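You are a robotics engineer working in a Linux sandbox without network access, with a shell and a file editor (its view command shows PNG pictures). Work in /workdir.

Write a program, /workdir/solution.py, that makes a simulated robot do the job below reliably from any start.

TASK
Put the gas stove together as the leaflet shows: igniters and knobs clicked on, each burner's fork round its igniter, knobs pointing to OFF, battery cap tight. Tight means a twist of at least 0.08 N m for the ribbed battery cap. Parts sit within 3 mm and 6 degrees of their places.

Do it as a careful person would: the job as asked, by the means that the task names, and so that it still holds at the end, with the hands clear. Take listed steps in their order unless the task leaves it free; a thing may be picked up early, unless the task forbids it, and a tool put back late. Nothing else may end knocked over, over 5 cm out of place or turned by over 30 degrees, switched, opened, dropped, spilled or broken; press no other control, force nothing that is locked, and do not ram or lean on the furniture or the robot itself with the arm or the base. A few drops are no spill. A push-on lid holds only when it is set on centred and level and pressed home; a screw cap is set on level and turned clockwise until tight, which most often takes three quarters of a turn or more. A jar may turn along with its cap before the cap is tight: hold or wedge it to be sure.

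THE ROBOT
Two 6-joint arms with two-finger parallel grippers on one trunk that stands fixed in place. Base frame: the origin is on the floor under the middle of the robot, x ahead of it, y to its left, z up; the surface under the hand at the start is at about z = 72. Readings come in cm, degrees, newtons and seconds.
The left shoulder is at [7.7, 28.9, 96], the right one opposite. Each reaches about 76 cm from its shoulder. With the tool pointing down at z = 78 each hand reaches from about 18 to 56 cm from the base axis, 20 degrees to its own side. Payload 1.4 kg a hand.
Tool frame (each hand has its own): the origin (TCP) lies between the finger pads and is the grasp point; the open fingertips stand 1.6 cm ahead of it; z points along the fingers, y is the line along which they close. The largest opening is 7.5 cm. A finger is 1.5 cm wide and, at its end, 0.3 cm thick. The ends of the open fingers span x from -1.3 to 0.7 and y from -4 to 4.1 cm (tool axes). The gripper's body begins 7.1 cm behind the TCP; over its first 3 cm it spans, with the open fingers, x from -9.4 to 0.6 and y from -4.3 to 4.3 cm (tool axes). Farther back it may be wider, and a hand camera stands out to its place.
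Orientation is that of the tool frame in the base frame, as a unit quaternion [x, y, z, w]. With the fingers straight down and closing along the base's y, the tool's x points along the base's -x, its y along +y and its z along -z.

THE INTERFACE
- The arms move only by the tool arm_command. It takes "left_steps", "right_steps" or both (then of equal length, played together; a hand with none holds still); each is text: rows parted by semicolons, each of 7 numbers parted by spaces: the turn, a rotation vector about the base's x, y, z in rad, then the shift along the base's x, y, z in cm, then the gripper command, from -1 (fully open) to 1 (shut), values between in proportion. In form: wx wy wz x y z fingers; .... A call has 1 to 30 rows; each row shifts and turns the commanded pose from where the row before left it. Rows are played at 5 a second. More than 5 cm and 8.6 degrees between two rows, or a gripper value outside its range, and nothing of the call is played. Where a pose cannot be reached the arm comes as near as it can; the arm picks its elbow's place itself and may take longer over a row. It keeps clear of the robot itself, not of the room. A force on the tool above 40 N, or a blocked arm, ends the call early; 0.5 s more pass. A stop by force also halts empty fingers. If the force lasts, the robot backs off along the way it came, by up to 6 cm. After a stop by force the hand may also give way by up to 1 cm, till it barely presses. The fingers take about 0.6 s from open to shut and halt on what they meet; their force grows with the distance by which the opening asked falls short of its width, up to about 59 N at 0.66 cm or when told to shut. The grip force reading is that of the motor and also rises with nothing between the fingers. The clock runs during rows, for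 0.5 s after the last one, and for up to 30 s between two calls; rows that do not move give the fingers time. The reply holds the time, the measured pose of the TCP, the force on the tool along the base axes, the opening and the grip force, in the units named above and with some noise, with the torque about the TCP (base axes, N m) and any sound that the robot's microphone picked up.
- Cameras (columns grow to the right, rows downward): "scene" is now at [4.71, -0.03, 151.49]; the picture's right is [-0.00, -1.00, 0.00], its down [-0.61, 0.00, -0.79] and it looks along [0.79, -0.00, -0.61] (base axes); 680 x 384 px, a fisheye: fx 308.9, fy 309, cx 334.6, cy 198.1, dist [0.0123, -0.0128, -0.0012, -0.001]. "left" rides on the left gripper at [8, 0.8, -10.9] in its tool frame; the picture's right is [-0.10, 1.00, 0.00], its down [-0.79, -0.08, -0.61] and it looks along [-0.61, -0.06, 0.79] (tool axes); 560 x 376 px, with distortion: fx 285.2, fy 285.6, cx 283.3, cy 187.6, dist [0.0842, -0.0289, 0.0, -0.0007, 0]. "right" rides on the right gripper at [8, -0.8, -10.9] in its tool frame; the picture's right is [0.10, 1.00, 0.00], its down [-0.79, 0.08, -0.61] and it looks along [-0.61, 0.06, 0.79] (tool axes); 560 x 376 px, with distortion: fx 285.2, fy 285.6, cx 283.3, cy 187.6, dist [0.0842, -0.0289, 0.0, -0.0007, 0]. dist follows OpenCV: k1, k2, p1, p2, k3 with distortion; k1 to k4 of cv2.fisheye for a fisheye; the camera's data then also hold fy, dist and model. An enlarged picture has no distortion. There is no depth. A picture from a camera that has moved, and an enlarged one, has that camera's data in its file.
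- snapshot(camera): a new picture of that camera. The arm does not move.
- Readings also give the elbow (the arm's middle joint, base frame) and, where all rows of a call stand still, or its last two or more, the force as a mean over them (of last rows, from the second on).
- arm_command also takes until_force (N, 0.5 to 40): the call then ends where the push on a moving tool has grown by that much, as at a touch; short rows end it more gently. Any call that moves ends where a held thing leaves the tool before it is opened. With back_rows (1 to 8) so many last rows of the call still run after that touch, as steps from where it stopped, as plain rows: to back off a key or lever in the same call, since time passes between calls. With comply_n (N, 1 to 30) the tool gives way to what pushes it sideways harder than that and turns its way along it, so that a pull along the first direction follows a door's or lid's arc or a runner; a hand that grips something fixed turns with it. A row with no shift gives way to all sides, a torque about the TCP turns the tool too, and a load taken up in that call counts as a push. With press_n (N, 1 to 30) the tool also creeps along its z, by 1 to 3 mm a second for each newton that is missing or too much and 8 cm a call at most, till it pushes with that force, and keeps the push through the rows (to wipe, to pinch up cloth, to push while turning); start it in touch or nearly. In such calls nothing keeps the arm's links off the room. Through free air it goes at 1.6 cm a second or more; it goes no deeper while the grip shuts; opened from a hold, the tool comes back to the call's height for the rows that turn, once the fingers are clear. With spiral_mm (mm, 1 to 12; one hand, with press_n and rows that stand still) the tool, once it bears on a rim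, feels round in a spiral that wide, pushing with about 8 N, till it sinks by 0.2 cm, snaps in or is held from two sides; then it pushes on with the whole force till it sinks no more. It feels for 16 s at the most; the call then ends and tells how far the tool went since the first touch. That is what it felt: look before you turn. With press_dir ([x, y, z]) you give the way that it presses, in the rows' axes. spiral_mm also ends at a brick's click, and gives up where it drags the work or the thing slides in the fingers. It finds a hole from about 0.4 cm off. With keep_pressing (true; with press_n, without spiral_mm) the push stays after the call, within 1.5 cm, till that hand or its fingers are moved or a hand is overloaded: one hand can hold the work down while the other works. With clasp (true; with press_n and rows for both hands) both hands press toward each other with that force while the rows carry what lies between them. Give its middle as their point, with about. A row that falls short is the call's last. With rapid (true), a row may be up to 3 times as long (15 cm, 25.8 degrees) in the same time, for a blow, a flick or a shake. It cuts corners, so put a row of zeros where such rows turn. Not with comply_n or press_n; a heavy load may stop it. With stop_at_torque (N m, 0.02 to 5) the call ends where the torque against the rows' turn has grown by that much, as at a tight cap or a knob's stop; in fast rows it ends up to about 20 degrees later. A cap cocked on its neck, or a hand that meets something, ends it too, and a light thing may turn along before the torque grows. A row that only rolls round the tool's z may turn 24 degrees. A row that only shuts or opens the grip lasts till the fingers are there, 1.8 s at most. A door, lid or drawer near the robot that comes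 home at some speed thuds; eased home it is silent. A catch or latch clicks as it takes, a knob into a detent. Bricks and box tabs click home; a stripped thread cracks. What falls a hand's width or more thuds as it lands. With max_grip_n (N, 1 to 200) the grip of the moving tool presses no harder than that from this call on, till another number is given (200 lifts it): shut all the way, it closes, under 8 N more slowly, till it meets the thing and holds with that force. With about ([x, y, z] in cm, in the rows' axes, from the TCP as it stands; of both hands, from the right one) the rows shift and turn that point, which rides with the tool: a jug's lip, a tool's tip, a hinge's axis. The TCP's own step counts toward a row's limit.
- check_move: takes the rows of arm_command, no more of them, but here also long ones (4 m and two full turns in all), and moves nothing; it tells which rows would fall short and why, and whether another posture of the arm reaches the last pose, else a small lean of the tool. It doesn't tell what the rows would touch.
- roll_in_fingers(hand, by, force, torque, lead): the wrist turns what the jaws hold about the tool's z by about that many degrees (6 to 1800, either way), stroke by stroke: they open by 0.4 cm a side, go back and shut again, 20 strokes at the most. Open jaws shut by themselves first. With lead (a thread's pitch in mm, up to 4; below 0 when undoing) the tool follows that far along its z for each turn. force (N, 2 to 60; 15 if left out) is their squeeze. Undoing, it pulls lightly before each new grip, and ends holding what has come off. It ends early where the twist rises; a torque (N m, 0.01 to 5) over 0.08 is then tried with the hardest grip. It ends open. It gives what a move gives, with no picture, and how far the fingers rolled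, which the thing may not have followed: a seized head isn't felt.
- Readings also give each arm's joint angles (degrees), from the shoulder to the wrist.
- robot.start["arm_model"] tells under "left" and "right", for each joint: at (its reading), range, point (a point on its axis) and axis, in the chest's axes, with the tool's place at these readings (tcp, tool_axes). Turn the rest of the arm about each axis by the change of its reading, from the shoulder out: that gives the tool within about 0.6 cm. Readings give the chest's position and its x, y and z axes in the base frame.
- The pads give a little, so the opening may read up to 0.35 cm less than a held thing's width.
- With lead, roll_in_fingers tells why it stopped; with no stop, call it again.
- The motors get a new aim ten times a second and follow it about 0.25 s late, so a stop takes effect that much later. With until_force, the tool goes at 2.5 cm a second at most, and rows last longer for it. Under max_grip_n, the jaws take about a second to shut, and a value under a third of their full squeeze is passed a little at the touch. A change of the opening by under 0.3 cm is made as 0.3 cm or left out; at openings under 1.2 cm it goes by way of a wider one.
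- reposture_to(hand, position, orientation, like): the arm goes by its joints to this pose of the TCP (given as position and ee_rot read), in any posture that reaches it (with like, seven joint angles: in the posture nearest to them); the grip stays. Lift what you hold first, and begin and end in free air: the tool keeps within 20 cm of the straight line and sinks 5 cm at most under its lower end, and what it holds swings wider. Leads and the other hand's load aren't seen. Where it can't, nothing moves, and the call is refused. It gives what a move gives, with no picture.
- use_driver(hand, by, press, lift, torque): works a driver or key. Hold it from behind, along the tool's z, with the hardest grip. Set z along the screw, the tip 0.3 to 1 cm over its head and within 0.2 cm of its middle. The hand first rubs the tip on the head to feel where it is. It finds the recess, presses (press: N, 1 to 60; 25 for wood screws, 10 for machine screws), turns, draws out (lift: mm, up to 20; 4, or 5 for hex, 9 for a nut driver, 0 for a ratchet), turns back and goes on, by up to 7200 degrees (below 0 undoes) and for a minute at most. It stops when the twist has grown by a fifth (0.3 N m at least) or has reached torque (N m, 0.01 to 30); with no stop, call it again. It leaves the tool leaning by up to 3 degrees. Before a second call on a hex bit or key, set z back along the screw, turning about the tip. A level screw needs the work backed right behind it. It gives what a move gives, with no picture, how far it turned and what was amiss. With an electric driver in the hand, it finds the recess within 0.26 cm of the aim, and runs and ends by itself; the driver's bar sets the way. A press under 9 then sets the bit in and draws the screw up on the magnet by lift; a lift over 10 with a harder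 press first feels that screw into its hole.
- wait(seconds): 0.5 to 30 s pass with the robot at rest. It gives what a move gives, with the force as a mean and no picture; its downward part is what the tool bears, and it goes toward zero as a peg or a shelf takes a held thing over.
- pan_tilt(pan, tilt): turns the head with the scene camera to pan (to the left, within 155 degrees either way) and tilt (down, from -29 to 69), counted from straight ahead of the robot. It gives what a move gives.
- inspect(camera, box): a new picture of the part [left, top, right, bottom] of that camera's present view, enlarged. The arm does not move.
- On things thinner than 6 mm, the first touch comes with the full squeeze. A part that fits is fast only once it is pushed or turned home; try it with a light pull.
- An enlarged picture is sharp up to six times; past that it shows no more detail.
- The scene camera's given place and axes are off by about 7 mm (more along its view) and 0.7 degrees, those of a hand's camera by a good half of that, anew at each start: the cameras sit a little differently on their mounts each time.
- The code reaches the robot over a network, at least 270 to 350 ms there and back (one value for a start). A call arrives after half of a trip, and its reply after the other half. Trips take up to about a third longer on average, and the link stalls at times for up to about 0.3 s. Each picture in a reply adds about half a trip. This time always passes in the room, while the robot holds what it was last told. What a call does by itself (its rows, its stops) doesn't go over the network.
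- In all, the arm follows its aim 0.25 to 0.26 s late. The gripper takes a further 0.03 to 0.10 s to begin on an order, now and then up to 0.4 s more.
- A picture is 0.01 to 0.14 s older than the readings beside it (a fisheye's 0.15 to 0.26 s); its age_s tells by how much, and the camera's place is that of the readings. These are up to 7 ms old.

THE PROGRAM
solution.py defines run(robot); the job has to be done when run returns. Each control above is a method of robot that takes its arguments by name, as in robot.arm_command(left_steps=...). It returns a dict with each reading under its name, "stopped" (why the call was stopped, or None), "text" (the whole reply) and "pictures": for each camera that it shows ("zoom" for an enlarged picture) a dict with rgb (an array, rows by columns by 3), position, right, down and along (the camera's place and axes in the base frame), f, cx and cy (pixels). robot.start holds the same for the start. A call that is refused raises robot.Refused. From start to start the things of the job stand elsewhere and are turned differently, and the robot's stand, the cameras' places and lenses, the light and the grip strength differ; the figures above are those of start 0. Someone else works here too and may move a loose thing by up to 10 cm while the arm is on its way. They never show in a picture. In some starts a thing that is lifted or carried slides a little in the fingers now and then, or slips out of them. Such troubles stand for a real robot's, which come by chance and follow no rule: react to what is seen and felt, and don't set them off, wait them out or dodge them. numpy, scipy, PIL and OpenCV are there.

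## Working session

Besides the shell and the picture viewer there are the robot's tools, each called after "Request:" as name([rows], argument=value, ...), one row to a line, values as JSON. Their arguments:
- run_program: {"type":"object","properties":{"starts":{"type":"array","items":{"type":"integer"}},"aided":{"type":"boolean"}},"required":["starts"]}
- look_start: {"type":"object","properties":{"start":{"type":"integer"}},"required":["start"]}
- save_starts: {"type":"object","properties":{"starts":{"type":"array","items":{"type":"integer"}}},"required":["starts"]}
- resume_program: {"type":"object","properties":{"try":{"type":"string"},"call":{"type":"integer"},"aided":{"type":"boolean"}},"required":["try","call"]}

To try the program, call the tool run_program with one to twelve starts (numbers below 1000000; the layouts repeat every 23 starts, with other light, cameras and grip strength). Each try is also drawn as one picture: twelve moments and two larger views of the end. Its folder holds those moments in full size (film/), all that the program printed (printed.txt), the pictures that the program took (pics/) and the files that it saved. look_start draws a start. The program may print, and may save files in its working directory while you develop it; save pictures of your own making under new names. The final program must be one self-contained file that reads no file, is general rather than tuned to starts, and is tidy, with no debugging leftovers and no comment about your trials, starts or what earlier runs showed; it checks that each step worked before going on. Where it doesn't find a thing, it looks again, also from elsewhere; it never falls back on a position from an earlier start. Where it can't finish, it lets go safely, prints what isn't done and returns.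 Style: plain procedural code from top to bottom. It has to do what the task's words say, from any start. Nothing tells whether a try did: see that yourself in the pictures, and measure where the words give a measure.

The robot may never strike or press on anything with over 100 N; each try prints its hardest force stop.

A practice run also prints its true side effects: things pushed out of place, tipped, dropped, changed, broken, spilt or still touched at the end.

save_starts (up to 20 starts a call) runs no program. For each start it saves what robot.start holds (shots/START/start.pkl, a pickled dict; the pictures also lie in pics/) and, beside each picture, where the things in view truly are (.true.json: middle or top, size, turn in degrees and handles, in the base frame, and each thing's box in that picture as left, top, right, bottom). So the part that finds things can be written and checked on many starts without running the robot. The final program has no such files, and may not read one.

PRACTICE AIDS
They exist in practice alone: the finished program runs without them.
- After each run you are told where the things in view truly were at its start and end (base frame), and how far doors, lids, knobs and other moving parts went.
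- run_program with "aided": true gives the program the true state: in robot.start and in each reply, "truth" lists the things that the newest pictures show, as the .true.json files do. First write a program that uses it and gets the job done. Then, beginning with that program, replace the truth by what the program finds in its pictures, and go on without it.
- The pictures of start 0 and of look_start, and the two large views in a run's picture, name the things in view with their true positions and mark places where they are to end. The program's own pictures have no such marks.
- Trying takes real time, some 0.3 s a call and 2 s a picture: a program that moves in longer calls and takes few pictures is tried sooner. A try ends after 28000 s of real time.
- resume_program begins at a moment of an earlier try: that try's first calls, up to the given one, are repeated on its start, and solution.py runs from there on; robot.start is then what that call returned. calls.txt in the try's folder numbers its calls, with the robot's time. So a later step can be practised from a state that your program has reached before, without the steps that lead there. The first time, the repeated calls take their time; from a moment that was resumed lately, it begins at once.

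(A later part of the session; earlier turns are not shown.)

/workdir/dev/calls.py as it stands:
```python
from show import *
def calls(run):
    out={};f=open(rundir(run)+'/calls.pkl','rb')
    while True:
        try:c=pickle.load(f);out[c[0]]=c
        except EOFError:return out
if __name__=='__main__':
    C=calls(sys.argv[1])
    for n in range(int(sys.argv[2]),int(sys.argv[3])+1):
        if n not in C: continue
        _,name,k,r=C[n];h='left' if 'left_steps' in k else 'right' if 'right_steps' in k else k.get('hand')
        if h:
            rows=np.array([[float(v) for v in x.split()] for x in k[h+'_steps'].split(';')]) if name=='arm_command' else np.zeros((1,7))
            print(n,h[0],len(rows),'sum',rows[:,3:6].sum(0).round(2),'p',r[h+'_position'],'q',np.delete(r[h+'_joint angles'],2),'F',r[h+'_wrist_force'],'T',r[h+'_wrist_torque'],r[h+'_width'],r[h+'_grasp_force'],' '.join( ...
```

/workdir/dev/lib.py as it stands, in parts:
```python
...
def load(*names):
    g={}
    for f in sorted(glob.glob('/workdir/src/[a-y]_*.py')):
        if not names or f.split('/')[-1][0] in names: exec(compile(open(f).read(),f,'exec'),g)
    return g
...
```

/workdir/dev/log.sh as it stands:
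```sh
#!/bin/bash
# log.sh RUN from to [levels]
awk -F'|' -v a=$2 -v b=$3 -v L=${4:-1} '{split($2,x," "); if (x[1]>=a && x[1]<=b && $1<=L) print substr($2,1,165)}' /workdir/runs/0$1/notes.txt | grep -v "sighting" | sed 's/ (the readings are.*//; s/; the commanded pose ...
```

```bash
cd /workdir; dev/log.sh 27_start2 517 600;  dev/log.sh 27_start2 719 895
```

```text
517 seated bezel 0.83 [-0.12,0.23,-0.01,-0.,-0.04,0.04]
517    truth TRUE-EST z -0.00 tilt 0
517 ==  13 bezel 1 t 1600
517 plan bezel False 2.62 left 0.00
519 thing bezel 0.89 [-0.14,-0.16,-0.,0.03,-0.02,0.06] 0.06
521 thing bezel 0.87 [-0.04,0.08,-0.,-0.02,0.02,0.01] 0.07
524 down [-0.5,-0.24,0.26,0.14,-0.23,0.26] [-4.4,3.4,6.8]
526 gripped 4.37 [-0.17,0.53,0.26,0.27,0.09,0.01] gap 0.26
529 held 0.79 [0.18,0.77,-0.,0.28,0.02,0.04]
529 held 0.79 [0.19,0.79,-0.,0.14,0.,0.24]
529 held 0.81 [0.13,0.73,0.01,0.14,0.,0.24]
530 stove 0.77 [0.08,-0.13,0.13,-0.01,0.1,-0.07]
538    aimed off [0.08,0.05,1.28] turn [-0.7,-0.26,0.28] F [3.,-2.,-0.] w 4.37 
540 stove 0.85 [0.01,-0.11,0.17,0.03,0.2,-0.14]
541    entered off [-0.25,-0.14,0.43] turn [-0.75,0.82,0.14] F [-2.,2.,7.] w 4.37 
543 held 0.83 [-0.2,-0.5,0.,-0.02,-0.,0.05]
553    aimed off [-0.04,-0.07,1.57] turn [-0.13,-0.17,0.25] F [-6.,3.,-1.] w 4.37 
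555 stove 0.81 [0.13,-0.03,0.14,0.,0.16,-0.14]
555    entered off [0.03,-0.04,1.22] turn [-0.21,-0.18,0.22] F [2.,0.,6.] w 4.37 
557 held 0.82 [0.01,5.4,-0.03,-0.09,-0.,-0.01]
560    aimed off [0.41,-0.02,1.27] turn [-0.54,-0.68,0.08] F [-3.,1.,-1.] w 4.37 
562 stove 0.85 [0.11,-0.03,0.18,0.01,0.16,-0.16]
562    entered off [0.28,-0.02,0.93] turn [-0.64,-0.35,0.06] F [-4.,1.,5.] w 4.37 
564 held 0.80 [-0.03,1.74,-0.01,-0.02,-0.,-0.03]
569    aimed off [0.06,0.03,1.24] turn [-0.81,-0.53,0.01] F [-1.,-0.,-0.] w 4.37 
571 stove 0.85 [0.02,-0.02,0.17,0.04,0.2,-0.07]
571    entered off [0.01,-0.01,0.07] turn [-0.65,-0.02,-0.] F [-2.,1.,6.] w 4.37 
575 stove 0.65 [0.,-0.24,0.26,0.07,0.17,0.14]
576 seated bezel 0.71 [-0.42,0.24,-0.,-0.02,-0.05,0.01]
576    truth TRUE-EST z -0.00 tilt 0
576 ==  14 battery 0 t 1795
576 plan battery False 0.96 left 0.00
578 thing battery 0.80 [0.01,-0.24,-0.,-0.06,0.53,-0.09] 0.50
580 thing battery 0.80 [-0.07,-0.2,-0.,0.07,0.1,-0.04] 0.46
583 down [0.91,0.54,0.12,-0.07,0.16,-0.19] [-2.3,0.7,1.]
585 gripped 1.33 [0.67,-0.82,-0.,-0.11,-0.11,-0.21] gap -0.20
588 held 0.86 [-0.02,0.73,0.01,0.03,-0.,0.04]
589 stove 0.92 [-0.06,-0.15,0.27,-0.01,0.08,-0.05]
592    aimed off [0.31,0.04,4.61] turn [0.16,-1.05,-0.47] F [0.,-1.,-1.] w 1.33 
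594 stove 0.88 [0.01,0.08,0.25,-0.1,0.07,-0.05]
594    entered off [-0.04,0.01,2.6] turn [0.14,0.72,-0.46] F [-2.,0.,2.] w 1.33 
595    lowered off [0.11,-0.01,0.95] turn [0.21,0.59,-0.53] F [2.,0.,6.] w 1.30 
599 stove 0.89 [0.04,-0.06,0.08,-0.11,-0.05,0.07]
600 seated battery 0.69 [2.81,-1.4,0.14,0.05,0.16,0.28]
600    truth TRUE-EST z 0.01 tilt 0
600 ==  15 knob -1 t 1864
600 plan knob True 87.52 left 40.00
719 ==  fetched t 2192
719 plan battery cap False 4.98 left 0.00
724 thing battery cap 0.75 [-0.27,0.03,0.,-0.08,-0.13,-0.07] 6.13
726 thing battery cap 0.82 [-0.02,-0.39,0.,0.05,0.11,-0.08] 6.05
729 down [0.63,0.59,-0.24,0.09,-0.08,-0.08] [-3.1,1.2,0.9]
731 gripped 2.91 [-0.31,-1.16,-0.34,0.06,0.07,-0.31] gap -0.30
734 held 0.71 [-0.06,-0.13,-0.,-0.03,-0.,-0.]
734 held 0.71 [-0.17,-1.31,-0.06,-0.02,-0.,-0.03]
734 held 0.71 [-0.12,-1.45,5.97,0.,-0.01,-0.05]
735 stove 0.89 [-0.05,-0.12,0.13,-0.04,-0.07,-0.08]
739    aimed off [0.33,0.03,2.81] turn [-0.35,-0.68,0.17] F [-4.,0.,-2.] w 2.91 
741 stove 0.91 [0.07,0.06,0.25,-0.13,0.02,-0.09]
741    entered off [-0.21,-0.,0.78] turn [-0.54,1.77,0.02] F [-6.,1.,2.] w 2.91 
742 stove 0.89 [0.09,0.09,0.28,-0.14,0.02,-0.07]
746    aimed off [0.22,-0.01,1.12] turn [-0.27,0.94,0.04] F [-6.,2.,-0.] w 2.91 
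748 stove 0.91 [-0.01,0.05,0.17,-0.1,-0.05,-0.14]
748    entered off [0.04,0.03,0.55] turn [-0.32,1.65,0.06] F [-6.,1.,5.] w 2.91 
749 stroke 0 10 False lag [-0.04,0.12,0.22,-0.19,-0.21,0.1] [-0.02,-0.08,0.09] [2.7,-0.5,-0.1] 2.91
753 regrip [-0.22,-0.31,-0.1,0.13,0.01,0.22]
756 STOP stopped in row 21 (left hand): the torque grew by the amount asked
756 stroke 1 20 True lag [0.87,0.09,21.02,-0.27,0.2,0.17] [-0.1,0.15,-0.05] [-2.8,2.5,0.8] 2.88
763 regrip [-0.28,0.6,-0.22,-0.1,0.06,0.06]
766 stroke 2 20 False lag [0.61,-0.25,1.33,-0.15,0.08,0.17] [0.,-0.26,0.2] [4.3,-1.9,1.2] 2.91
771 regrip [-0.58,0.42,-0.21,0.08,0.15,0.08]
774 STOP stopped in row 16 (left hand): the torque grew by the amount asked
774 stroke 3 20 True lag [0.85,-0.33,53.6,-0.2,0.16,0.17] [-0.16,0.17,-0.14] [-2.,1.6,-0.1] 2.88
780 regrip [-0.51,-0.08,-0.1,0.08,0.01,0.2]
783 stroke 4 20 False lag [0.55,0.16,1.18,-0.16,0.02,0.17] [-0.07,-0.37,0.12] [4.4,-1.3,1.9] 2.94
788 regrip [-0.44,0.23,-0.21,0.12,-0.08,0.07]
791 stroke 5 20 False lag [0.77,-0.25,1.,-0.16,0.12,0.17] [-0.09,-0.24,0.14] [5.1,-2.1,0.7] 2.91
797 regrip [-0.53,0.59,0.2,0.07,0.02,0.06]
800 stroke 6 20 False lag [0.86,-0.,0.6,-0.18,0.12,0.16] [0.02,-0.2,0.13] [4.2,-2.8,0.8] 2.88
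805 regrip [-0.53,0.58,-0.12,-0.,0.01,0.06]
808 STOP stopped in row 18 (left hand): the torque grew by the amount asked
808 stroke 7 20 True lag [1.1,0.24,43.29,-0.36,0.25,0.18] [-0.05,0.09,-0.2] [-7.3,3.5,-2.9] 2.91
815 regrip [-0.63,0.12,0.05,-0.05,-0.08,0.08]
818 STOP stopped in row 4 (left hand): the torque grew by the amount asked
823 stove 0.85 [0.12,0.16,-0.03,-0.3,0.15,-0.03]
824 seated battery cap 0.80 [1.11,0.29,0.14,-0.01,0.04,0.03]
824    truth TRUE-EST z 0.90 tilt 0
824 ==  18 pan support -1 t 3029
824 plan pan support False 79.68 left 45.00
826 thing pan support 0.91 [0.42,0.33,21.65,-0.25,0.33,0.16] 0.19
826 SETBACK the pan support stands otherwise than it seemed
833 plan pan support True 104.46 left 56.00
835 thing pan support 0.80 [-0.66,-0.18,-0.27,0.35,-0.54,0.07] 0.25
837 thing pan support 0.71 [-0.04,-0.13,-0.02,0.03,-0.08,0.01] 0.26
838 down [0.61,0.07,0.25,-0.,0.26,0.23] [-4.7,-4.7,2.1]
840 gripped 0.56 [0.39,0.,-0.4,0.16,-0.17,0.11] gap 0.20
847 ==  fetched t 3090
847 plan pan support False 28.15 left 15.00
849 thing pan support 0.97 [0.29,0.11,0.04,-0.02,0.01,-0.06] -0.06
851 thing pan support 0.96 [0.13,0.04,-0.1,0.1,-0.16,-0.04] -0.10
853 down [-0.74,-0.54,-0.02,0.03,0.02,0.08] [-2.5,-1.5,1.8]
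855 gripped 0.56 [-0.69,-0.27,0.3,0.01,0.02,0.03] gap 0.02
858 held 0.86 [0.2,-0.04,-0.21,-0.02,-0.02,0.01]
859 stove 0.73 [-0.23,0.05,0.02,0.03,-0.19,0.09]
861    aimed off [0.49,-0.04,1.94] turn [0.17,-1.43,0.14] F [-3.,0.,-5.] w 0.56 
863 stove 0.71 [-0.21,0.08,0.1,-0.02,-0.26,0.12]
863    entered off [-0.06,-0.03,-0.04] turn [-0.04,0.81,0.01] F [-1.,0.,-2.] w 0.56 
867 stove 0.67 [-0.19,-0.08,-0.02,-0.01,-0.29,0.14]
868 seated pan support 0.82 [0.01,0.01,0.21,-0.03,-0.05,-0.06]
868    truth TRUE-EST z -0.05 tilt 0
868 ==  19 pan support 1 t 3155
868 plan pan support False 60.67 left 45.00
870 thing pan support 0.92 [-0.3,0.1,0.4,0.53,0.09,0.27] 0.27
872 thing pan support 0.84 [-0.04,-0.06,0.03,-0.,-0.02,0.03] 0.29
874 down [0.01,0.76,-0.76,-0.06,0.01,-0.08] [-3.7,4.7,0.9]
876 gripped 0.59 [-0.95,-0.44,-0.15,-0.1,0.07,-0.03] gap -0.10
877 STOP stopped in row 6 (left hand): the arm was blocked
877 SETBACK stopped in row 6 (left hand): the arm was blocked
882 held 0.86 [0.69,-0.67,0.41,0.11,-0.01,-0.02]
883 stove 0.65 [-0.5,-0.09,-0.03,-0.01,-0.44,0.23]
884    aimed off [0.48,-0.03,2.09] turn [0.45,-1.36,-0.19] F [0.,0.,-1.] w 0.59 
886 stove 0.56 [-0.42,0.17,0.31,0.06,-0.31,0.2]
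886    entered off [-0.14,-0.14,0.2] turn [0.33,0.63,-0.34] F [1.,1.,-1.] w 0.59 
890 stove 0.53 [-0.35,0.31,-0.02,0.1,-0.16,0.3]
890 SETBACK the stove is not where it was
```

```bash
cd /workdir; dev/log.sh 27_start4 110 144; dev/log.sh 27_start4 216 341 | grep "plan"; dev/log.sh 27_start4 395 412; dev/log.sh 27_start4 547 620; cd dev; python calls.py 27_start2 876 881; grep -n "^ *\(719\|748\|824\|100\|200\|300\) " ../runs/027_start2/calls.txt | cut -c1-100
```

```text
110 seated mixer tube 0.86 [-1.12,0.52,-0.01,-0.03,-0.02,-0.01]
110    truth TRUE-EST z 0.00 tilt 0
110 ==  3 mixer tube 1 t 417
110 plan mixer tube False 91.39 right 58.00
113 thing mixer tube 0.90 [-0.39,0.38,0.,-0.3,0.49,-0.36] 0.24
115 thing mixer tube 1.00 [0.1,-0.01,-0.,0.03,0.17,-0.07] 0.17
117 down [0.34,0.14,0.73,-0.16,-0.15,-0.26] [-0.6,0.5,2.]
119 gripped 1.70 [0.72,0.05,0.14,-0.34,0.01,0.05] gap -0.26
122 held 0.67 [-0.21,-1.61,0.25,0.14,0.01,-0.12]
122 held 0.78 [2.76,-8.77,2.02,0.31,0.08,-0.21]
122 held 0.92 [-8.01,-4.21,-5.47,0.27,-0.14,-0.26]
123 stove 0.83 [0.24,0.14,0.05,-0.08,0.25,0.1]
127    aimed off [0.1,-0.02,2.46] turn [0.43,-1.59,0.58] F [6.,2.,-1.] w 1.70 
129 stove 0.73 [0.12,0.27,-0.02,-0.06,0.16,-0.02]
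130    entered off [-0.16,-0.1,1.82] turn [0.54,-1.09,0.44] F [1.,1.,3.] w 1.70 
132 held 0.70 [-0.08,-0.59,0.07,-0.05,0.,0.26]
132 held 0.72 [-2.78,-4.46,-1.57,-0.11,0.01,0.33]
132 held 0.93 [9.04,0.04,6.73,-0.14,0.02,0.4]
136    aimed off [0.47,-0.07,3.66] turn [-0.85,-2.25,-0.28] F [2.,0.,-2.] w 1.70 
138 stove 0.73 [0.15,0.31,-0.04,-0.02,0.24,0.04]
138    entered off [-0.24,-0.17,1.37] turn [-0.98,-0.6,-0.37] F [2.,0.,2.] w 1.70 
139    lowered off [-0.2,-0.25,0.2] turn [-1.02,-0.93,-0.47] F [1.,0.,3.] w 1.70 
143 stove 0.89 [0.33,0.02,-0.03,0.16,0.29,0.26]
144 seated mixer tube 0.96 [-0.25,-0.24,0.01,-0.01,-0.,0.01]
144    truth TRUE-EST z 0.00 tilt 0
144 ==  4 drip ring -1 t 533
144 plan drip ring False 40.75 left 52.00
216 plan small burner head True 35.53 right 20.00
230 plan small burner head True 28.37 right 15.00
245 plan small burner head True 27.19 right 15.00
258 plan small burner head True 26.93 right 15.00
271 plan small burner head True 26.72 right 15.00
286 plan small burner head True 26.68 right 15.00
301 plan small burner head True 26.46 right 15.00
315 plan small burner head True 26.15 right 15.00
328 plan small burner head True 25.98 right 15.00
341 plan large flame ring False 41.65 left 40.00
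395 seated small flame ring 0.43 [-3.68,-4.22,-0.17,0.06,-0.06,-0.57]
395    truth TRUE-EST z -2.71 tilt 29
395 ==  10 large burner cap -1 t 1443
395 plan large burner cap False 54.25 left 40.00
398 thing large burner cap 0.79 [0.2,-0.06,-0.,0.,-0.,0.1] 0.10
400 thing large burner cap 0.76 [0.01,-0.63,-0.,-0.04,0.08,0.05] 0.14
401 down [-0.09,0.59,-0.17,-0.02,-0.12,-0.2] [-7.2,2.2,17.5]
403 gripped 5.78 [-0.2,-0.13,-0.19,0.09,0.19,-0.07] gap -0.19
404 STOP stopped in row 6 (left hand): the held thing left the tool
404 SETBACK stopped in row 6 (left hand): the held thing left the tool
547 seated battery 0.81 [0.35,-0.12,-0.05,-0.05,0.05,0.04]
547    truth TRUE-EST z 0.01 tilt 0
547 ==  15 knob -1 t 1828
547 plan knob True 66.07 left 45.00
549 thing knob 0.78 [0.25,-0.24,1.33,0.14,-0.23,0.01] 0.03
551 thing knob 0.76 [0.11,0.15,-0.02,-0.,0.05,0.01] 0.04
552 down [-0.28,0.3,0.12,-0.22,-0.1,-0.06] [-10.9,-0.6,5.5]
554 gripped 3.35 [-0.09,-0.24,0.25,-0.12,0.05,0.12] gap -0.07
560 ==  fetched t 1858
560 plan knob False 14.18 left 10.00
562 thing knob 0.82 [0.04,-0.15,6.04,0.07,0.19,0.04] 0.04
564 thing knob 0.78 [0.07,0.05,0.08,-0.03,0.08,0.03] 0.06
567 down [0.48,0.6,-0.28,-0.16,-0.02,-0.2] [-1.,0.4,3.8]
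569 gripped 1.02 [0.07,-0.6,-0.33,-0.1,0.13,0.01] gap -0.20
572 held 0.85 [-0.31,-0.06,0.2,-0.22,-0.,-0.]
573 stove 0.84 [0.2,0.14,0.26,0.06,0.09,0.01]
576    aimed off [0.54,-0.02,2.42] turn [-0.16,-1.51,-0.03] F [1.,-0.,-1.] w 1.02 
578 stove 0.92 [0.11,0.26,0.1,0.02,0.05,-0.03]
579    entered off [0.1,0.04,0.49] turn [0.06,0.43,0.05] F [-3.,0.,2.] w 1.02 
581 held 0.83 [-0.04,-0.03,0.11,0.02,0.,0.]
584    aimed off [0.21,0.,1.53] turn [0.46,-0.45,-0.03] F [-0.,-0.,0.] w 1.02 
585 HEARD heard: snap
586 stove 0.90 [0.12,0.29,0.03,0.,-0.01,-0.03]
586    entered off [-0.08,0.01,0.07] turn [0.22,0.95,-0.05] F [-8.,2.,2.] w 1.02 
587    pushed 16 off [-0.04,-0.04,0.18] turn [0.16,0.75,-0.08] F [1.,0.,2.] w 1.02 
588    pushed 20 off [-0.05,0.03,0.17] turn [0.16,0.75,0.03] F [-5.,0.,1.] w 1.02 
589    pushed 24 off [-0.05,0.08,0.15] turn [0.21,1.,0.04] F [-9.,1.,-2.] w 1.02 
590    pushed 28 off [-0.1,0.08,0.18] turn [0.16,1.22,0.03] F [0.,-0.,2.] w 1.02 
591    pushed 32 off [-0.06,0.05,0.18] turn [0.18,1.11,0.04] F [-11.,4.,-2.] w 1.02 
592 STOP stopped in row 6 (left hand): the arm was blocked
592    pushed 36 off [-0.15,0.04,0.1] turn [0.3,1.14,0.05] F [4.,-1.,6.] w 1.02 
592 SETBACK the knob does not click
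597 held 0.79 [0.05,-0.24,-0.22,-0.04,0.,0.01]
597 held 0.82 [0.1,-0.73,-0.27,-0.05,0.,0.03]
597 held 0.82 [0.09,-0.78,-0.27,-0.06,0.,0.04]
598 stove 0.84 [-0.11,-0.04,0.14,0.09,0.01,0.22]
607    aimed off [-0.13,-0.01,-0.04] turn [0.26,0.87,0.12] F [6.,-1.,0.] w 1.02 
609 stove 0.88 [0.07,0.07,0.01,0.04,-0.05,0.09]
609    entered off [-0.07,0.01,0.07] turn [0.15,0.82,0.15] F [4.,-1.,-1.] w 1.02 
610    pushed 16 off [-0.09,0.04,0.05] turn [0.14,0.61,0.25] F [-1.,-0.,-0.] w 1.02 
611    pushed 20 off [-0.08,0.06,0.05] turn [0.2,0.86,0.26] F [-8.,2.,-1.] w 1.02 
612    pushed 24 off [-0.09,-0.05,0.04] turn [0.13,0.72,0.13] F [-4.,-0.,1.] w 1.02 
613    pushed 28 off [-0.09,0.,0.05] turn [0.09,0.83,0.25] F [-2.,-0.,0.] w 1.02 
614    pushed 32 off [-0.06,-0.04,0.04] turn [0.1,0.83,0.13] F [-2.,1.,2.] w 1.02 
615 STOP stopped in row 7 (left hand): the arm was blocked
615    pushed 36 off [-0.14,0.09,-0.06] turn [0.23,0.75,0.26] F [2.,-1.,4.] w 1.02 
615 SETBACK the knob does not click
620 held 0.85 [-0.07,-0.14,-0.23,0.01,0.,0.]
876 l 2 sum [0. 0. 0.] p [47.24, -22.27, 78.17] q [53.  75.5 38.8 19.7 96.6  6.1] F [-1.1, 0.2, 3.4] T [0.15, 0.06, 0.12] 0.59 51.1 stops so far: 5, the hardest at 40 N
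877 l 6 sum [ 1.97 -2.34 11.57] p [46.71, -21.43, 79.75] q [52.9 74.  36.6 26.4 96.6  6.1] F [0.6, -0.1, -1.9] T [0.04, 0.07, 0.01] 0.59 51.2 stops so far: 6, the hardest at 40 N stopped in row 6 (left hand): the arm was blocked; the commanded pose is now the measured one
879 l 3 sum [0. 0. 4.] p [46.12, -20.58, 80.65] q [52.9 74.  33.  33.3 96.5  6. ] F [-4.5, 6.4, -4.0] T [0.05, 0.03, 0.0] 0.59 51.3 stops so far: 6, the hardest at 40 N
880 l 1 sum [0. 0. 0.] p [45.49, -19.96, 79.78] q [52.9 74.  33.8 34.7 96.5  6. ] F [0.9, -0.6, -0.9] T [-0.05, -0.1, 0.01] 0.59 51.1 stops so far: 6, the hardest at 40 N
881 l 23 sum [13.69 34.75  7.97] p [58.21, 15.32, 86.8] q [ 11.8  37.4  89.5  11.1  71.5 -22.6] F [-0.2, 0.0, -1.7] T [0.15, 0.21, 0.1] 0.59 51.1 stops so far: 6, the hardest at 40 N
100:100 214.7 s arm_command
200:200 399.2 s arm_command
300:300 556.7 s arm_command
719:719 1301.3 s arm_command
748:748 1355.9 s snapshot
824:824 1554.7 s inspect
```

```bash
cd /workdir/dev; python show.py 27_start2 3 450 886 890 824; cp /tmp/m.png /tmp/a.png; python show.py 27_start4 4 340 572:r 581:r 579 585 597:r 585:r 122 132; python -c "
import cv2,numpy as np
a=cv2.imread('/tmp/a.png');b=cv2.imread('/tmp/m.png');w=max(a.shape[1],b.shape[1])
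cv2.imwrite('/tmp/m.png',np.vstack([cv2.copyMakeBorder(x,0,0,0,w-x.shape[1],0) for x in (a,b)]))"
```

```text
(no output)
```

View /tmp/m.png

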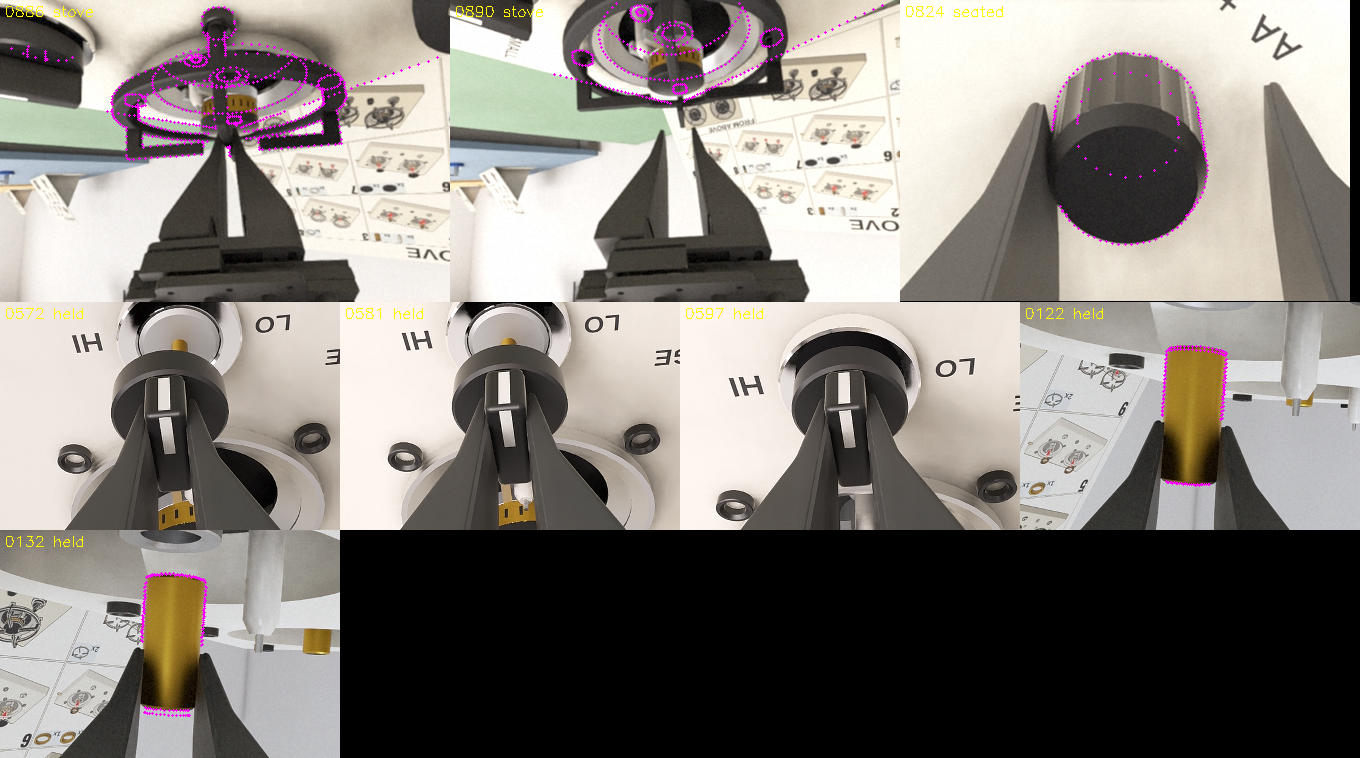

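```bash
cd /workdir; dev/log.sh 27_start10 0 140 | cut -c1-140 | head -90; dev/log.sh 27_start10 140 4000 0 | awk '{k=$0; sub(/^[0-9]+ /,"",k); if (k!=p) print; p=k}' | cut -c1-110 | head -70
```

```text
0 fingers left 0.94 [0.05,0.26,-0.21,-0.19,-0.37,-0.]
0 fingers right 0.96 [-0.17,0.23,0.13,-0.03,-0.13,-0.15]
13 scene 0.99 [0.5,-0.66,-4.29,0.84,-0.25,1.64]
13 lost ['rack', 'drip ring', 'drip ring', 'bezel', 'knob', 'large flame ring', 'large burner cap']
15 calibrate 0.99 [1.62,-1.58,-2.5,-0.74,1.1,0.25]
17 calibrate 0.98 [0.01,-0.02,-0.89,0.14,-0.15,0.06]
19 calibrate 0.97 [-0.3,0.06,-0.27,0.19,-0.3,-0.04]
21 calibrate 0.99 [0.13,0.17,0.26,-0.18,0.1,0.05]
23 calibrate 0.97 [-0.07,0.26,-0.01,-0.01,0.06,-0.05]
23 errors [-0.13,-1.37,-0.46,1.94,-0.43,0.89,-0.04,0.4,0.61,2.72,1.89,2.66,-0.2,-0.23,-0.06,0.02,-0.,-0.02,0.5,-0.25,0.52]
27 calibrate 0.96 [2.42,-1.31,0.32,-1.04,0.92,1.13]
29 calibrate 0.98 [-0.16,-0.06,0.01,-0.25,0.04,-0.1]
31 calibrate 0.98 [0.26,0.32,0.44,-0.29,0.13,0.04]
33 calibrate 0.92 [0.2,0.27,-0.15,-0.13,-0.13,-0.07]
35 calibrate 0.95 [0.09,-0.04,0.23,-0.18,0.15,0.1]
35 errors [-0.51,-0.4,0.13,1.64,-0.46,0.2,-0.19,0.55,0.03,1.56,-0.33,1.,-0.15,0.18,0.,0.01,0.01,0.,0.29,-0.09,0.15]
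39 lost ['rack', 'drip ring', 'drip ring', 'bezel', 'large flame ring', 'large burner cap']
41 lost ['rack', 'drip ring', 'drip ring', 'bezel', 'large flame ring', 'large burner cap']
43 lost ['rack', 'drip ring', 'drip ring', 'bezel', 'large flame ring', 'large burner cap']
45 lost ['rack', 'drip ring', 'bezel']
47 lost ['rack', 'drip ring', 'bezel']
49 lost ['rack', 'drip ring', 'bezel']
51 lost ['rack', 'drip ring', 'bezel']
54 lost ['rack', 'drip ring', 'bezel']
57 lost ['rack', 'drip ring', 'bezel']
60 lost ['rack', 'drip ring', 'bezel']
62 lost ['rack', 'drip ring', 'bezel']
64 lost ['rack', 'drip ring', 'bezel']
64 ==  0 igniter -1 t 271
70 scene 0.87 [0.48,-0.69,-0.02,0.01,0.01,1.62]
70 lost ['rack', 'drip ring', 'bezel']
72 lost ['rack', 'drip ring', 'bezel']
74 lost ['rack', 'drip ring', 'bezel']
76 lost ['rack', 'drip ring', 'bezel']
78 lost ['rack', 'drip ring', 'bezel']
80 lost ['rack', 'drip ring', 'bezel']
82 lost ['rack', 'drip ring', 'bezel']
85 lost ['rack', 'drip ring', 'bezel']
87 lost ['rack', 'drip ring', 'bezel']
90 lost ['rack', 'drip ring', 'bezel']
93 lost ['rack', 'drip ring', 'bezel']
95 lost ['rack', 'drip ring', 'bezel']
97 lost ['rack', 'drip ring', 'bezel']
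97 SETBACK no igniter is to be seen
103 scene 0.92 [0.49,-0.66,-0.02,0.,0.01,1.64]
103 lost ['rack', 'drip ring', 'bezel']
105 lost ['rack', 'drip ring', 'bezel']
107 lost ['rack', 'drip ring', 'bezel']
109 lost ['rack', 'drip ring', 'bezel']
111 lost ['rack', 'drip ring', 'bezel']
113 lost ['rack', 'drip ring', 'bezel']
115 lost ['rack', 'drip ring', 'bezel']
118 lost ['rack', 'drip ring', 'bezel']
120 lost ['rack', 'drip ring', 'bezel']
123 lost ['rack', 'drip ring', 'bezel']
126 lost ['rack', 'drip ring', 'bezel']
128 lost ['rack', 'drip ring', 'bezel']
130 lost ['rack', 'drip ring', 'bezel']
130 SETBACK no igniter is to be seen
136 scene 0.98 [0.45,-0.67,-0.04,0.01,0.01,1.63]
136 lost ['rack', 'drip ring', 'bezel']
138 lost ['rack', 'drip ring', 'bezel']
140 lost ['rack', 'drip ring', 'bezel']
165 SETBACK no igniter is to be seen
311 ==  1 igniter 1 t 797
378 SETBACK no igniter is to be seen
686 ==  2 mixer tube -1 t 1492
741 SETBACK no mixer tube is to be seen
1014 SETBACK stopped in row 9 (left hand): the force on the tool passed its limit at 40 N
1014 ==  3 mixer tube 1 t 2021
1058 SETBACK no mixer tube is to be seen
1213 ==  4 drip ring -1 t 2558
1250 ==  5 drip ring 1 t 2643
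1298 SETBACK the fingers do not get round the drip ring
1575 ==  6 large burner head -1 t 3282
1578 SETBACK the large burner head stands otherwise than it seemed
1595 SETBACK the fingers do not get round the large burner head
1624 SETBACK stopped in row 14 (left hand): the force on the tool passed its limit at 40 N
1640 SETBACK the fingers do not get round the large burner head
1664 ==  7 small burner head 1 t 3546
1694 ==  8 large flame ring -1 t 3613
1696 SETBACK the large flame ring is not where it was
1734 SETBACK no large flame ring is to be seen
1858 ==  9 small flame ring 1 t 4091
1860 SETBACK the small flame ring is not where it was
1944 ==  10 large burner cap -1 t 4298
1952 SETBACK the large burner cap is not in the fingers
2036 ==  11 small burner cap 1 t 4507
2047 SETBACK the fingers do not get round the small burner cap
2154 ==  12 bezel -1 t 4642
2169 SETBACK stopped in row 4 (left hand): the force on the tool passed its limit at 40 N
2231 ==  13 bezel 1 t 4822
2262 SETBACK no bezel is to be seen
2417 ==  14 battery 0 t 5257
2448 SETBACK no battery is to be seen
2603 ==  15 knob -1 t 5813
2603 SETBACK the knob is out of reach
2603 ==  16 knob 1 t 5831
2603 SETBACK the knob is out of reach
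2603 ==  17 battery cap 0 t 5849
2746 ==  18 pan support -1 t 6486
2755 SETBACK stopped in row 6 (left hand): the arm was blocked
2765 SETBACK the pan support has slid in the fingers
2774 SETBACK the pan support is not where it was
2820 SETBACK stopped in row 6 (left hand): the arm was blocked
2838 ==  19 pan support 1 t 6667
2840 SETBACK the pan support is not where it was
2878 SETBACK no pan support is to be seen
3002 ==  end t 7057
```

View /workdir/runs/027_start10/film.png

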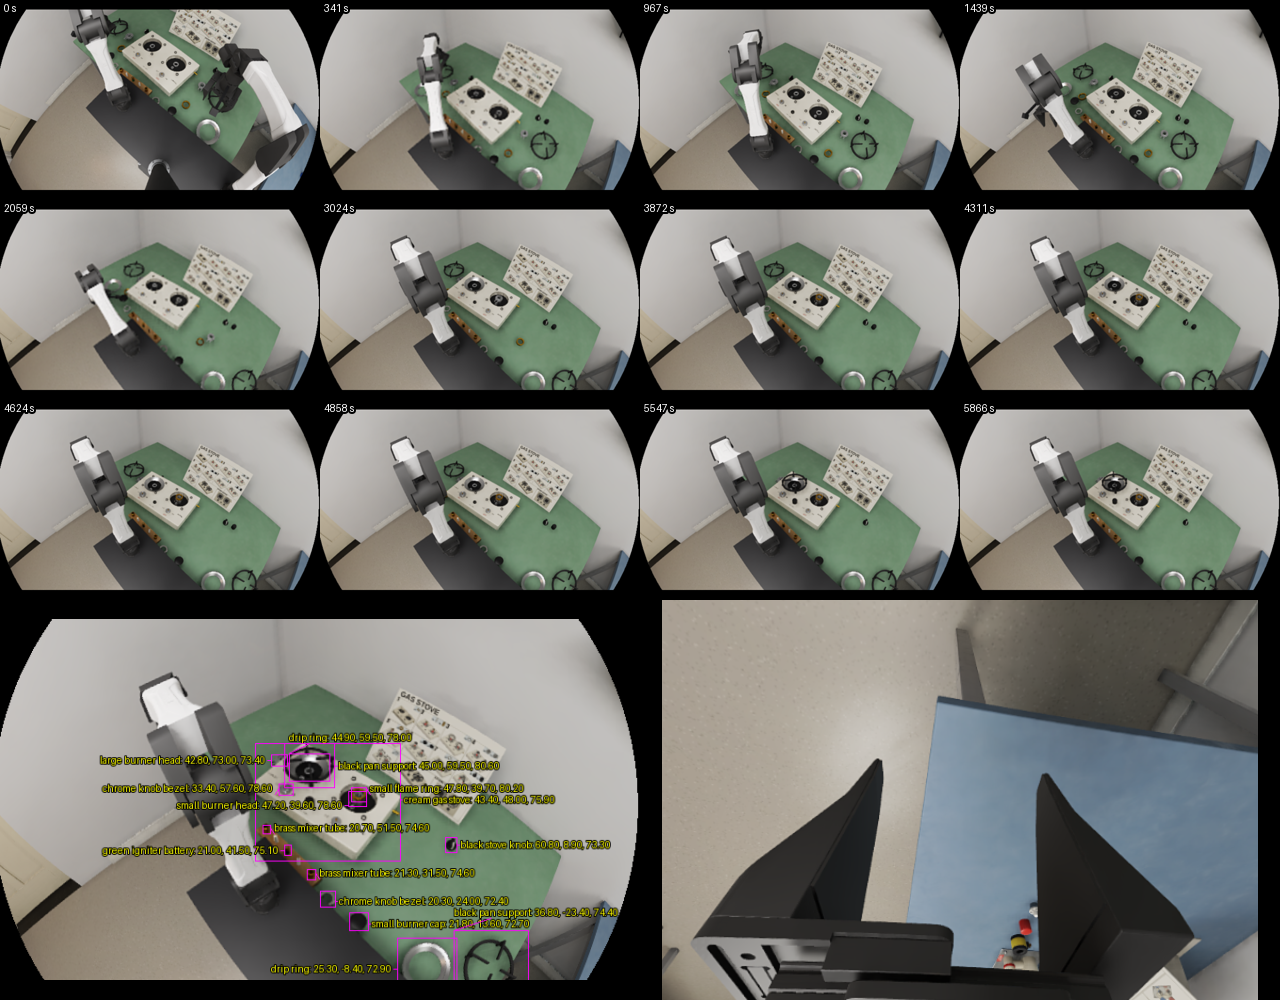

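```bash
cd /workdir/dev; python show.py 27_start10 4 340 13 57 60 62 64 45 47 49 51 54; python calls.py 27_start10 1008 1016 | cut -c1-230; grep "scene" ../runs/027_start10/notes.txt | awk '{print $1,$4}' | sed -n 26,40p; grep sighting ../runs/027_start10/notes.txt | grep -E "rack|drip|bezel" | head -24
```

```text
1008 r 30 sum [29.99  5.44 -4.12] p [3.47, -59.47, 99.19] q [-97.7  10.7  89.3  87.3  99.9  97.8] F [-0.3, -0.2, 1.3] T [-0.06, 0.06, 0.08] 7.5 0.0 
1009 r 20 sum [ 5.81 37.7  -3.94] p [11.78, -40.51, 97.1] q [-67.1 -26.7 126.3  85.4 100.1  73.7] F [0.8, -1.9, 2.1] T [-0.09, -0.02, -0.04] 7.5 0.2 
1011 r 30 sum [-31.12 -41.81   7.51] p [11.16, -51.06, 99.66] q [-79.9  -5.  104.9  86.6 100.1  84.1] F [-0.9, 3.4, -1.9] T [-0.06, -0.03, 0.01] 7.5 0.1 
1012 r 5 sum [-4.93 -2.21  0.07] p [6.29, -52.62, 99.86] q [-92.6  -2.2 102.   86.6 100.1  79.2] F [0.7, 3.3, -1.6] T [0.03, 0.02, -0.06] 7.5 0.1 
1013 l 30 sum [41.32 -2.76 -9.07] p [38.4, -11.5, 74.63] q [ 53.8  84.6  17.6  80.6  80.7 -94.7] F [-3.5, 1.1, 4.0] T [-0.15, -0.11, -0.14] 7.5 0.2 
1014 l 13 sum [-5.29 26.14 -4.15] p [38.37, 5.54, 73.95] q [ 42.4  45.6  98.5  34.3  87.9 -85.1] F [-3.5, 4.3, 2.1] T [0.01, -0.04, 0.05] 7.5 0.1 stops so far: 1, the hardest at 40 N stopped in row 9 (left hand): the force on the 
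1015 l 3 sum [0. 0. 0.] p [38.53, 5.33, 74.07] q [ 42.4  45.6  98.1  34.3  87.8 -85.3] F [-3.0, 2.5, 1.0] T [0.07, -0.03, 0.07] 7.5 0.1 stops so far: 1, the hardest at 40 N
1016 l 1 sum [0. 0. 0.] p [38.58, 5.39, 74.1] q [ 42.4  45.6  98.1  34.3  87.9 -85.2] F [-0.1, 0.4, -0.2] T [-0.01, 0.03, 0.02] 7.5 0.1 stops so far: 1, the hardest at 40 N
1|1188 [0.56,-0.59,-0.01,-0.01,-0.03,1.72]
1|1709 [0.51,-0.59,-0.06,-0.01,-0.04,1.72]
1|1740 [0.51,-0.59,-0.06,-0.,-0.03,1.71]
1|1771 [0.51,-0.6,-0.06,-0.,-0.03,1.71]
1|1802 [0.52,-0.6,-0.05,0.,-0.03,1.71]
1|1833 [0.51,-0.6,-0.05,-0.,-0.03,1.71]
1|1873 [0.51,-0.6,-0.06,-0.,-0.04,1.71]
1|2160 [0.54,-0.61,-0.04,0.02,-0.02,1.68]
1|2178 [0.52,-0.6,-0.05,0.01,-0.03,1.7]
1|2237 [0.51,-0.61,-0.05,0.,-0.03,1.71]
1|2268 [0.51,-0.61,-0.05,0.,-0.03,1.71]
1|2299 [0.51,-0.61,-0.05,-0.,-0.04,1.71]
1|2330 [0.52,-0.61,-0.05,0.,-0.03,1.7]
1|2361 [0.52,-0.61,-0.05,0.,-0.03,1.7]
1|2392 [0.51,-0.61,-0.05,0.,-0.03,1.7]
2|13 sighting bezel 1.55 [21.83,59.09,71.99] -0.73 True
2|13 sighting bezel 1.49 [21.83,59.09,72.] -3.61 False
2|13 sighting bezel 0.86 [46.08,9.91,72.01] 2.66 False
2|45 sighting drip ring 1.56 [24.7,82.75,72.03] -8.79 True
2|51 sighting drip ring 0.97 [26.31,-8.17,72.] 3.20 True
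2|152 sighting bezel 0.75 [31.93,-12.14,72.03] 1.52 True
2|1171 sighting drip ring 1.24 [26.1,-8.11,72.01] 1.95 True
```

View /tmp/m.png

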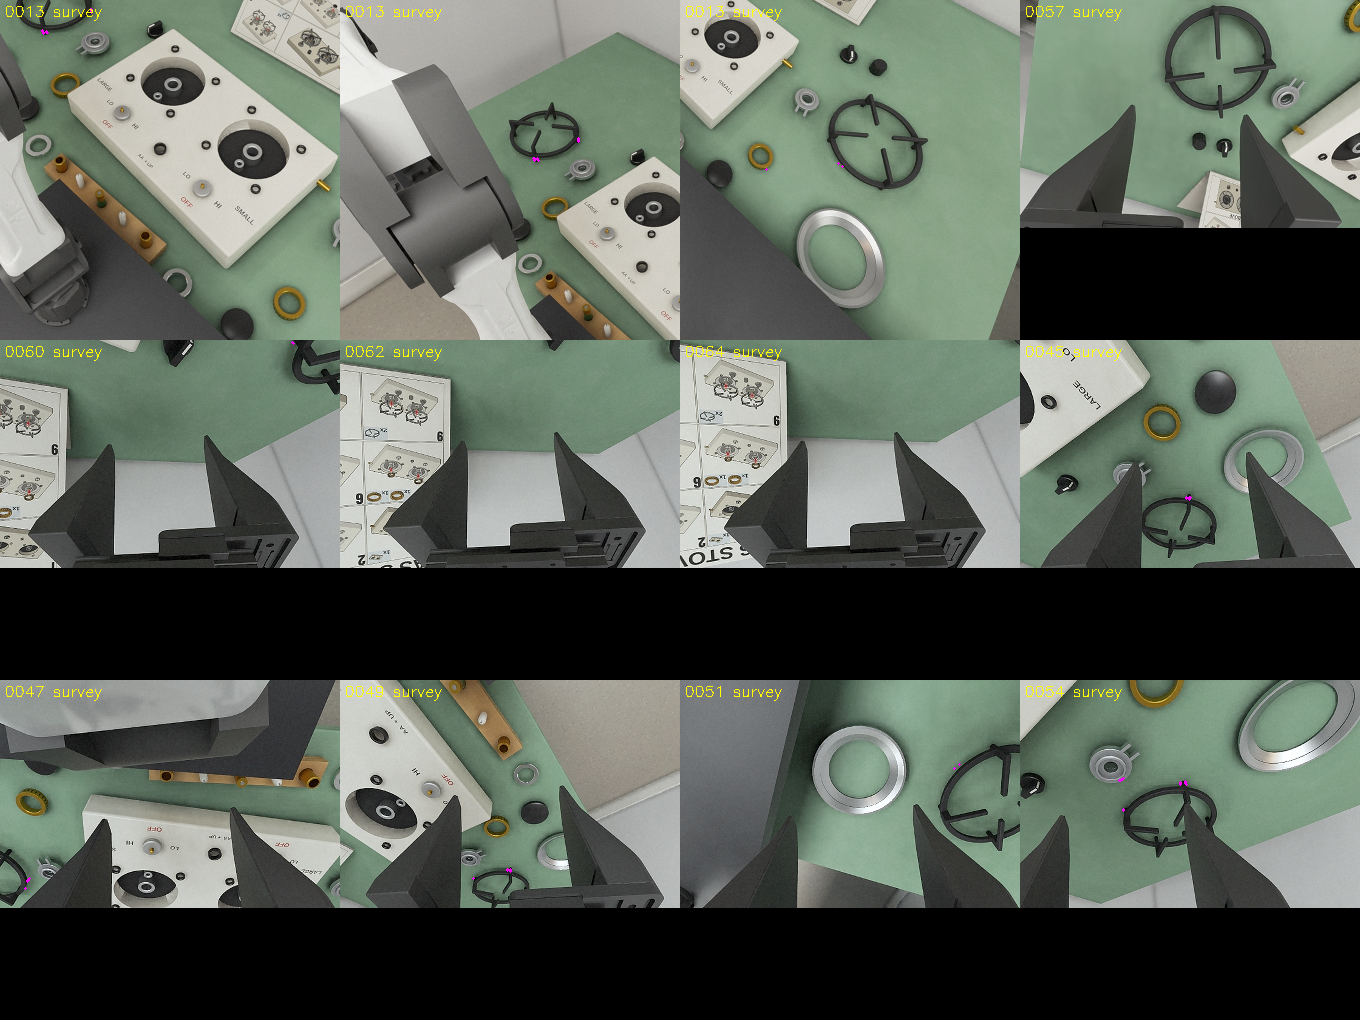

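```bash
cd /workdir; python - <<'EOF'
import re,glob,numpy as np
for d in sorted(glob.glob('runs/027*')):
    k=0
    for l in open(d+'/notes.txt'):
        m=re.match(r'4\|(\d+) glide (\w+) ([\d.]+) (\[.*?\]) (\[.*?\])',l)
        if m and np.abs(eval(m[5])).max()>2.5:
            k+=1
            if k<14: print(d[5:],m[1],m[2],m[3],m[5])
    print(k)
EOF
cd dev; python calls.py 27_start10 44 52 | cut -c1-330; python - <<'EOF'
import pickle
d=pickle.load(open('/workdir/shots/10/start.pkl','rb'));print([k for k in d]);print(d['text'][-600:])
EOF
```

```text
027_start10 18 left 27.76 [0.05,-2.77,0.05,0.07,0.16,-0.16]
027_start10 32 right 65.46 [0.34,-0.92,-2.61,4.14,-0.41,-0.26]
027_start10 34 right 66.20 [-0.83,-0.87,-1.49,2.86,-0.1,0.15]
027_start10 37 right 23.28 [-0.29,-0.22,-5.15,3.72,0.34,-0.41]
027_start10 46 left 9.60 [-4.68,5.88,-7.34,0.03,-0.26,0.12]
027_start10 48 left 23.30 [2.81,4.24,-7.88,3.43,0.86,6.15]
027_start10 50 left 37.44 [-3.86,-0.16,-3.96,5.09,-0.33,0.35]
027_start10 53 left 46.27 [19.59,-14.43,21.73,-3.32,1.08,3.96]
027_start10 55 left 17.03 [43.14,-16.11,8.14,5.33,-5.59,26.43]
027_start10 56 right 43.39 [0.21,1.94,-7.48,3.55,-0.6,0.71]
027_start10 58 right 23.29 [-0.39,-0.19,-4.44,3.14,0.49,-0.67]
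027_start10 59 left 59.02 [20.41,7.35,-15.62,13.86,5.83,-0.65]
027_start10 61 left 60.87 [-28.37,19.43,-31.43,-7.11,6.25,-2.17]
488
027_start2 52 left 47.73 [0.4,-5.33,4.28,-17.77,1.43,0.43]
027_start2 69 left 41.17 [-0.07,-0.37,-0.33,-5.98,-0.01,0.02]
027_start2 76 left 41.15 [-0.24,0.33,-0.5,-6.71,0.14,-0.13]
027_start2 83 left 40.74 [-0.28,-0.62,0.93,-6.51,0.36,-0.22]
027_start2 90 left 40.94 [-0.13,-0.5,1.07,-5.45,0.02,-0.1]
027_start2 97 left 41.02 [-0.15,-0.42,1.02,-5.19,-0.19,-0.02]
6
027_start4 133 right 65.30 [0.15,-2.69,3.71,-1.61,0.46,0.01]
027_start4 203 left 61.94 [0.58,0.56,-2.87,0.96,-0.03,0.21]
027_start4 619 left 49.67 [-0.09,1.86,1.74,-2.6,0.04,0.15]
027_start4 637 left 49.77 [-0.01,2.72,0.1,-1.6,0.06,0.35]
4
027_start5 164 right 39.16 [0.2,-0.33,0.73,-5.12,0.23,0.24]
027_start5 437 left 67.43 [-0.25,-1.71,3.02,-1.39,0.4,0.13]
027_start5 439 left 67.88 [-0.19,-1.76,2.52,0.66,0.08,-0.02]
027_start5 562 right 70.57 [-0.29,-4.06,0.85,0.99,0.33,-0.13]
027_start5 715 right 57.05 [0.38,-1.58,2.65,-1.37,0.36,0.33]
027_start5 731 right 57.00 [0.26,-1.55,2.68,-1.33,0.03,0.53]
027_start5 748 right 57.00 [0.44,-1.86,3.07,-1.6,0.21,0.71]
027_start5 757 right 56.94 [0.48,-2.06,3.54,-1.86,0.3,0.56]
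8
44 l 19 sum [ 5.16 51.93 -0.58] p [25.62, 66.03, 94.25] q [-61.2  41.   57.1  79.6  89.5  -4.4] F [-3.7, -6.4, -2.2] T [-0.01, -0.05, 0.05] 7.5 0.0 
46 l 16 sum [-12.51 -35.96   0.22] p [15.48, 31.53, 96.31] q [-11.1 -32.6 131.2  78.8  88.   -3.1] F [1.2, 1.3, 1.4] T [0.04, 0.1, -0.06] 7.5 0.0 
48 l 11 sum [ 2.89 19.46  0.02] p [17.98, 49.99, 95.85] q [-59.2  -1.  110.1  68.4  90.1   0.9] F [-2.8, -4.7, -1.5] T [-0.04, -0.02, -0.05] 7.5 0.0 
50 l 22 sum [  4.22 -54.91  -0.23] p [22.38, -3.67, 96.04] q [62.5 32.2 67.4 79.  86.4 -0.8] F [-3.5, 6.9, -3.6] T [0.05, -0.01, 0.07] 7.5 0.0 
52 l 30 sum [20.37 72.9  -1.57] p [51.96, 52.81, 95.81] q [-26.8  60.9  16.7  83.6  88.7  -0.1] F [-0.2, 0.8, 1.3] T [-0.01, 0.01, -0.03] 7.5 0.2 
['stopped', 'text', 'clock', 'left_position', 'left_ee_rot', 'left_wrist_force', 'left_wrist_torque', 'left_width', 'left_grasp_force', 'left_joint angles', 'left_elbow', 'right_position', 'right_ee_rot', 'right_wrist_force', 'right_wrist_torque', 'right_width', 'right_grasp_force', 'right_joint angles', 'right_elbow', 'chest position', 'chest axes', 'head pan, tilt', 'pictures', 'arm_model']
-0.1, 0.0]
left_wrist_torque: [0.01, -0.01, 0.04]
left_width: 7.5
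left_grasp_force: 0.2
left_joint angles: [-62.7, 20.9, 0.0, 83.8, 74.8, 90.6, -61.7]
left_elbow: [11.2, 40.12, 120.7]
right_position: [27.09, 1.08, 96.3]
right_ee_rot: [-0.01, 1.0, 0.002, 0.002]
right_wrist_force: [0.3, 0.3, 0.0]
right_wrist_torque: [0.01, 0.01, 0.06]
right_width: 7.5
right_grasp_force: 0.0
right_joint angles: [50.7, 29.3, 0.0, 71.4, 79.0, 90.0, 49.5]
right_elbow: [15.49, -18.4, 119.01]
chest position: [-0.0, -0.0, 96.0]
chest axes: [[1.0, 0.0, 0.0], [0.0, 1.0, 0.0], [0.0, 0.0, 1.0]]
head pan, tilt: [41.3, 68.8]
```

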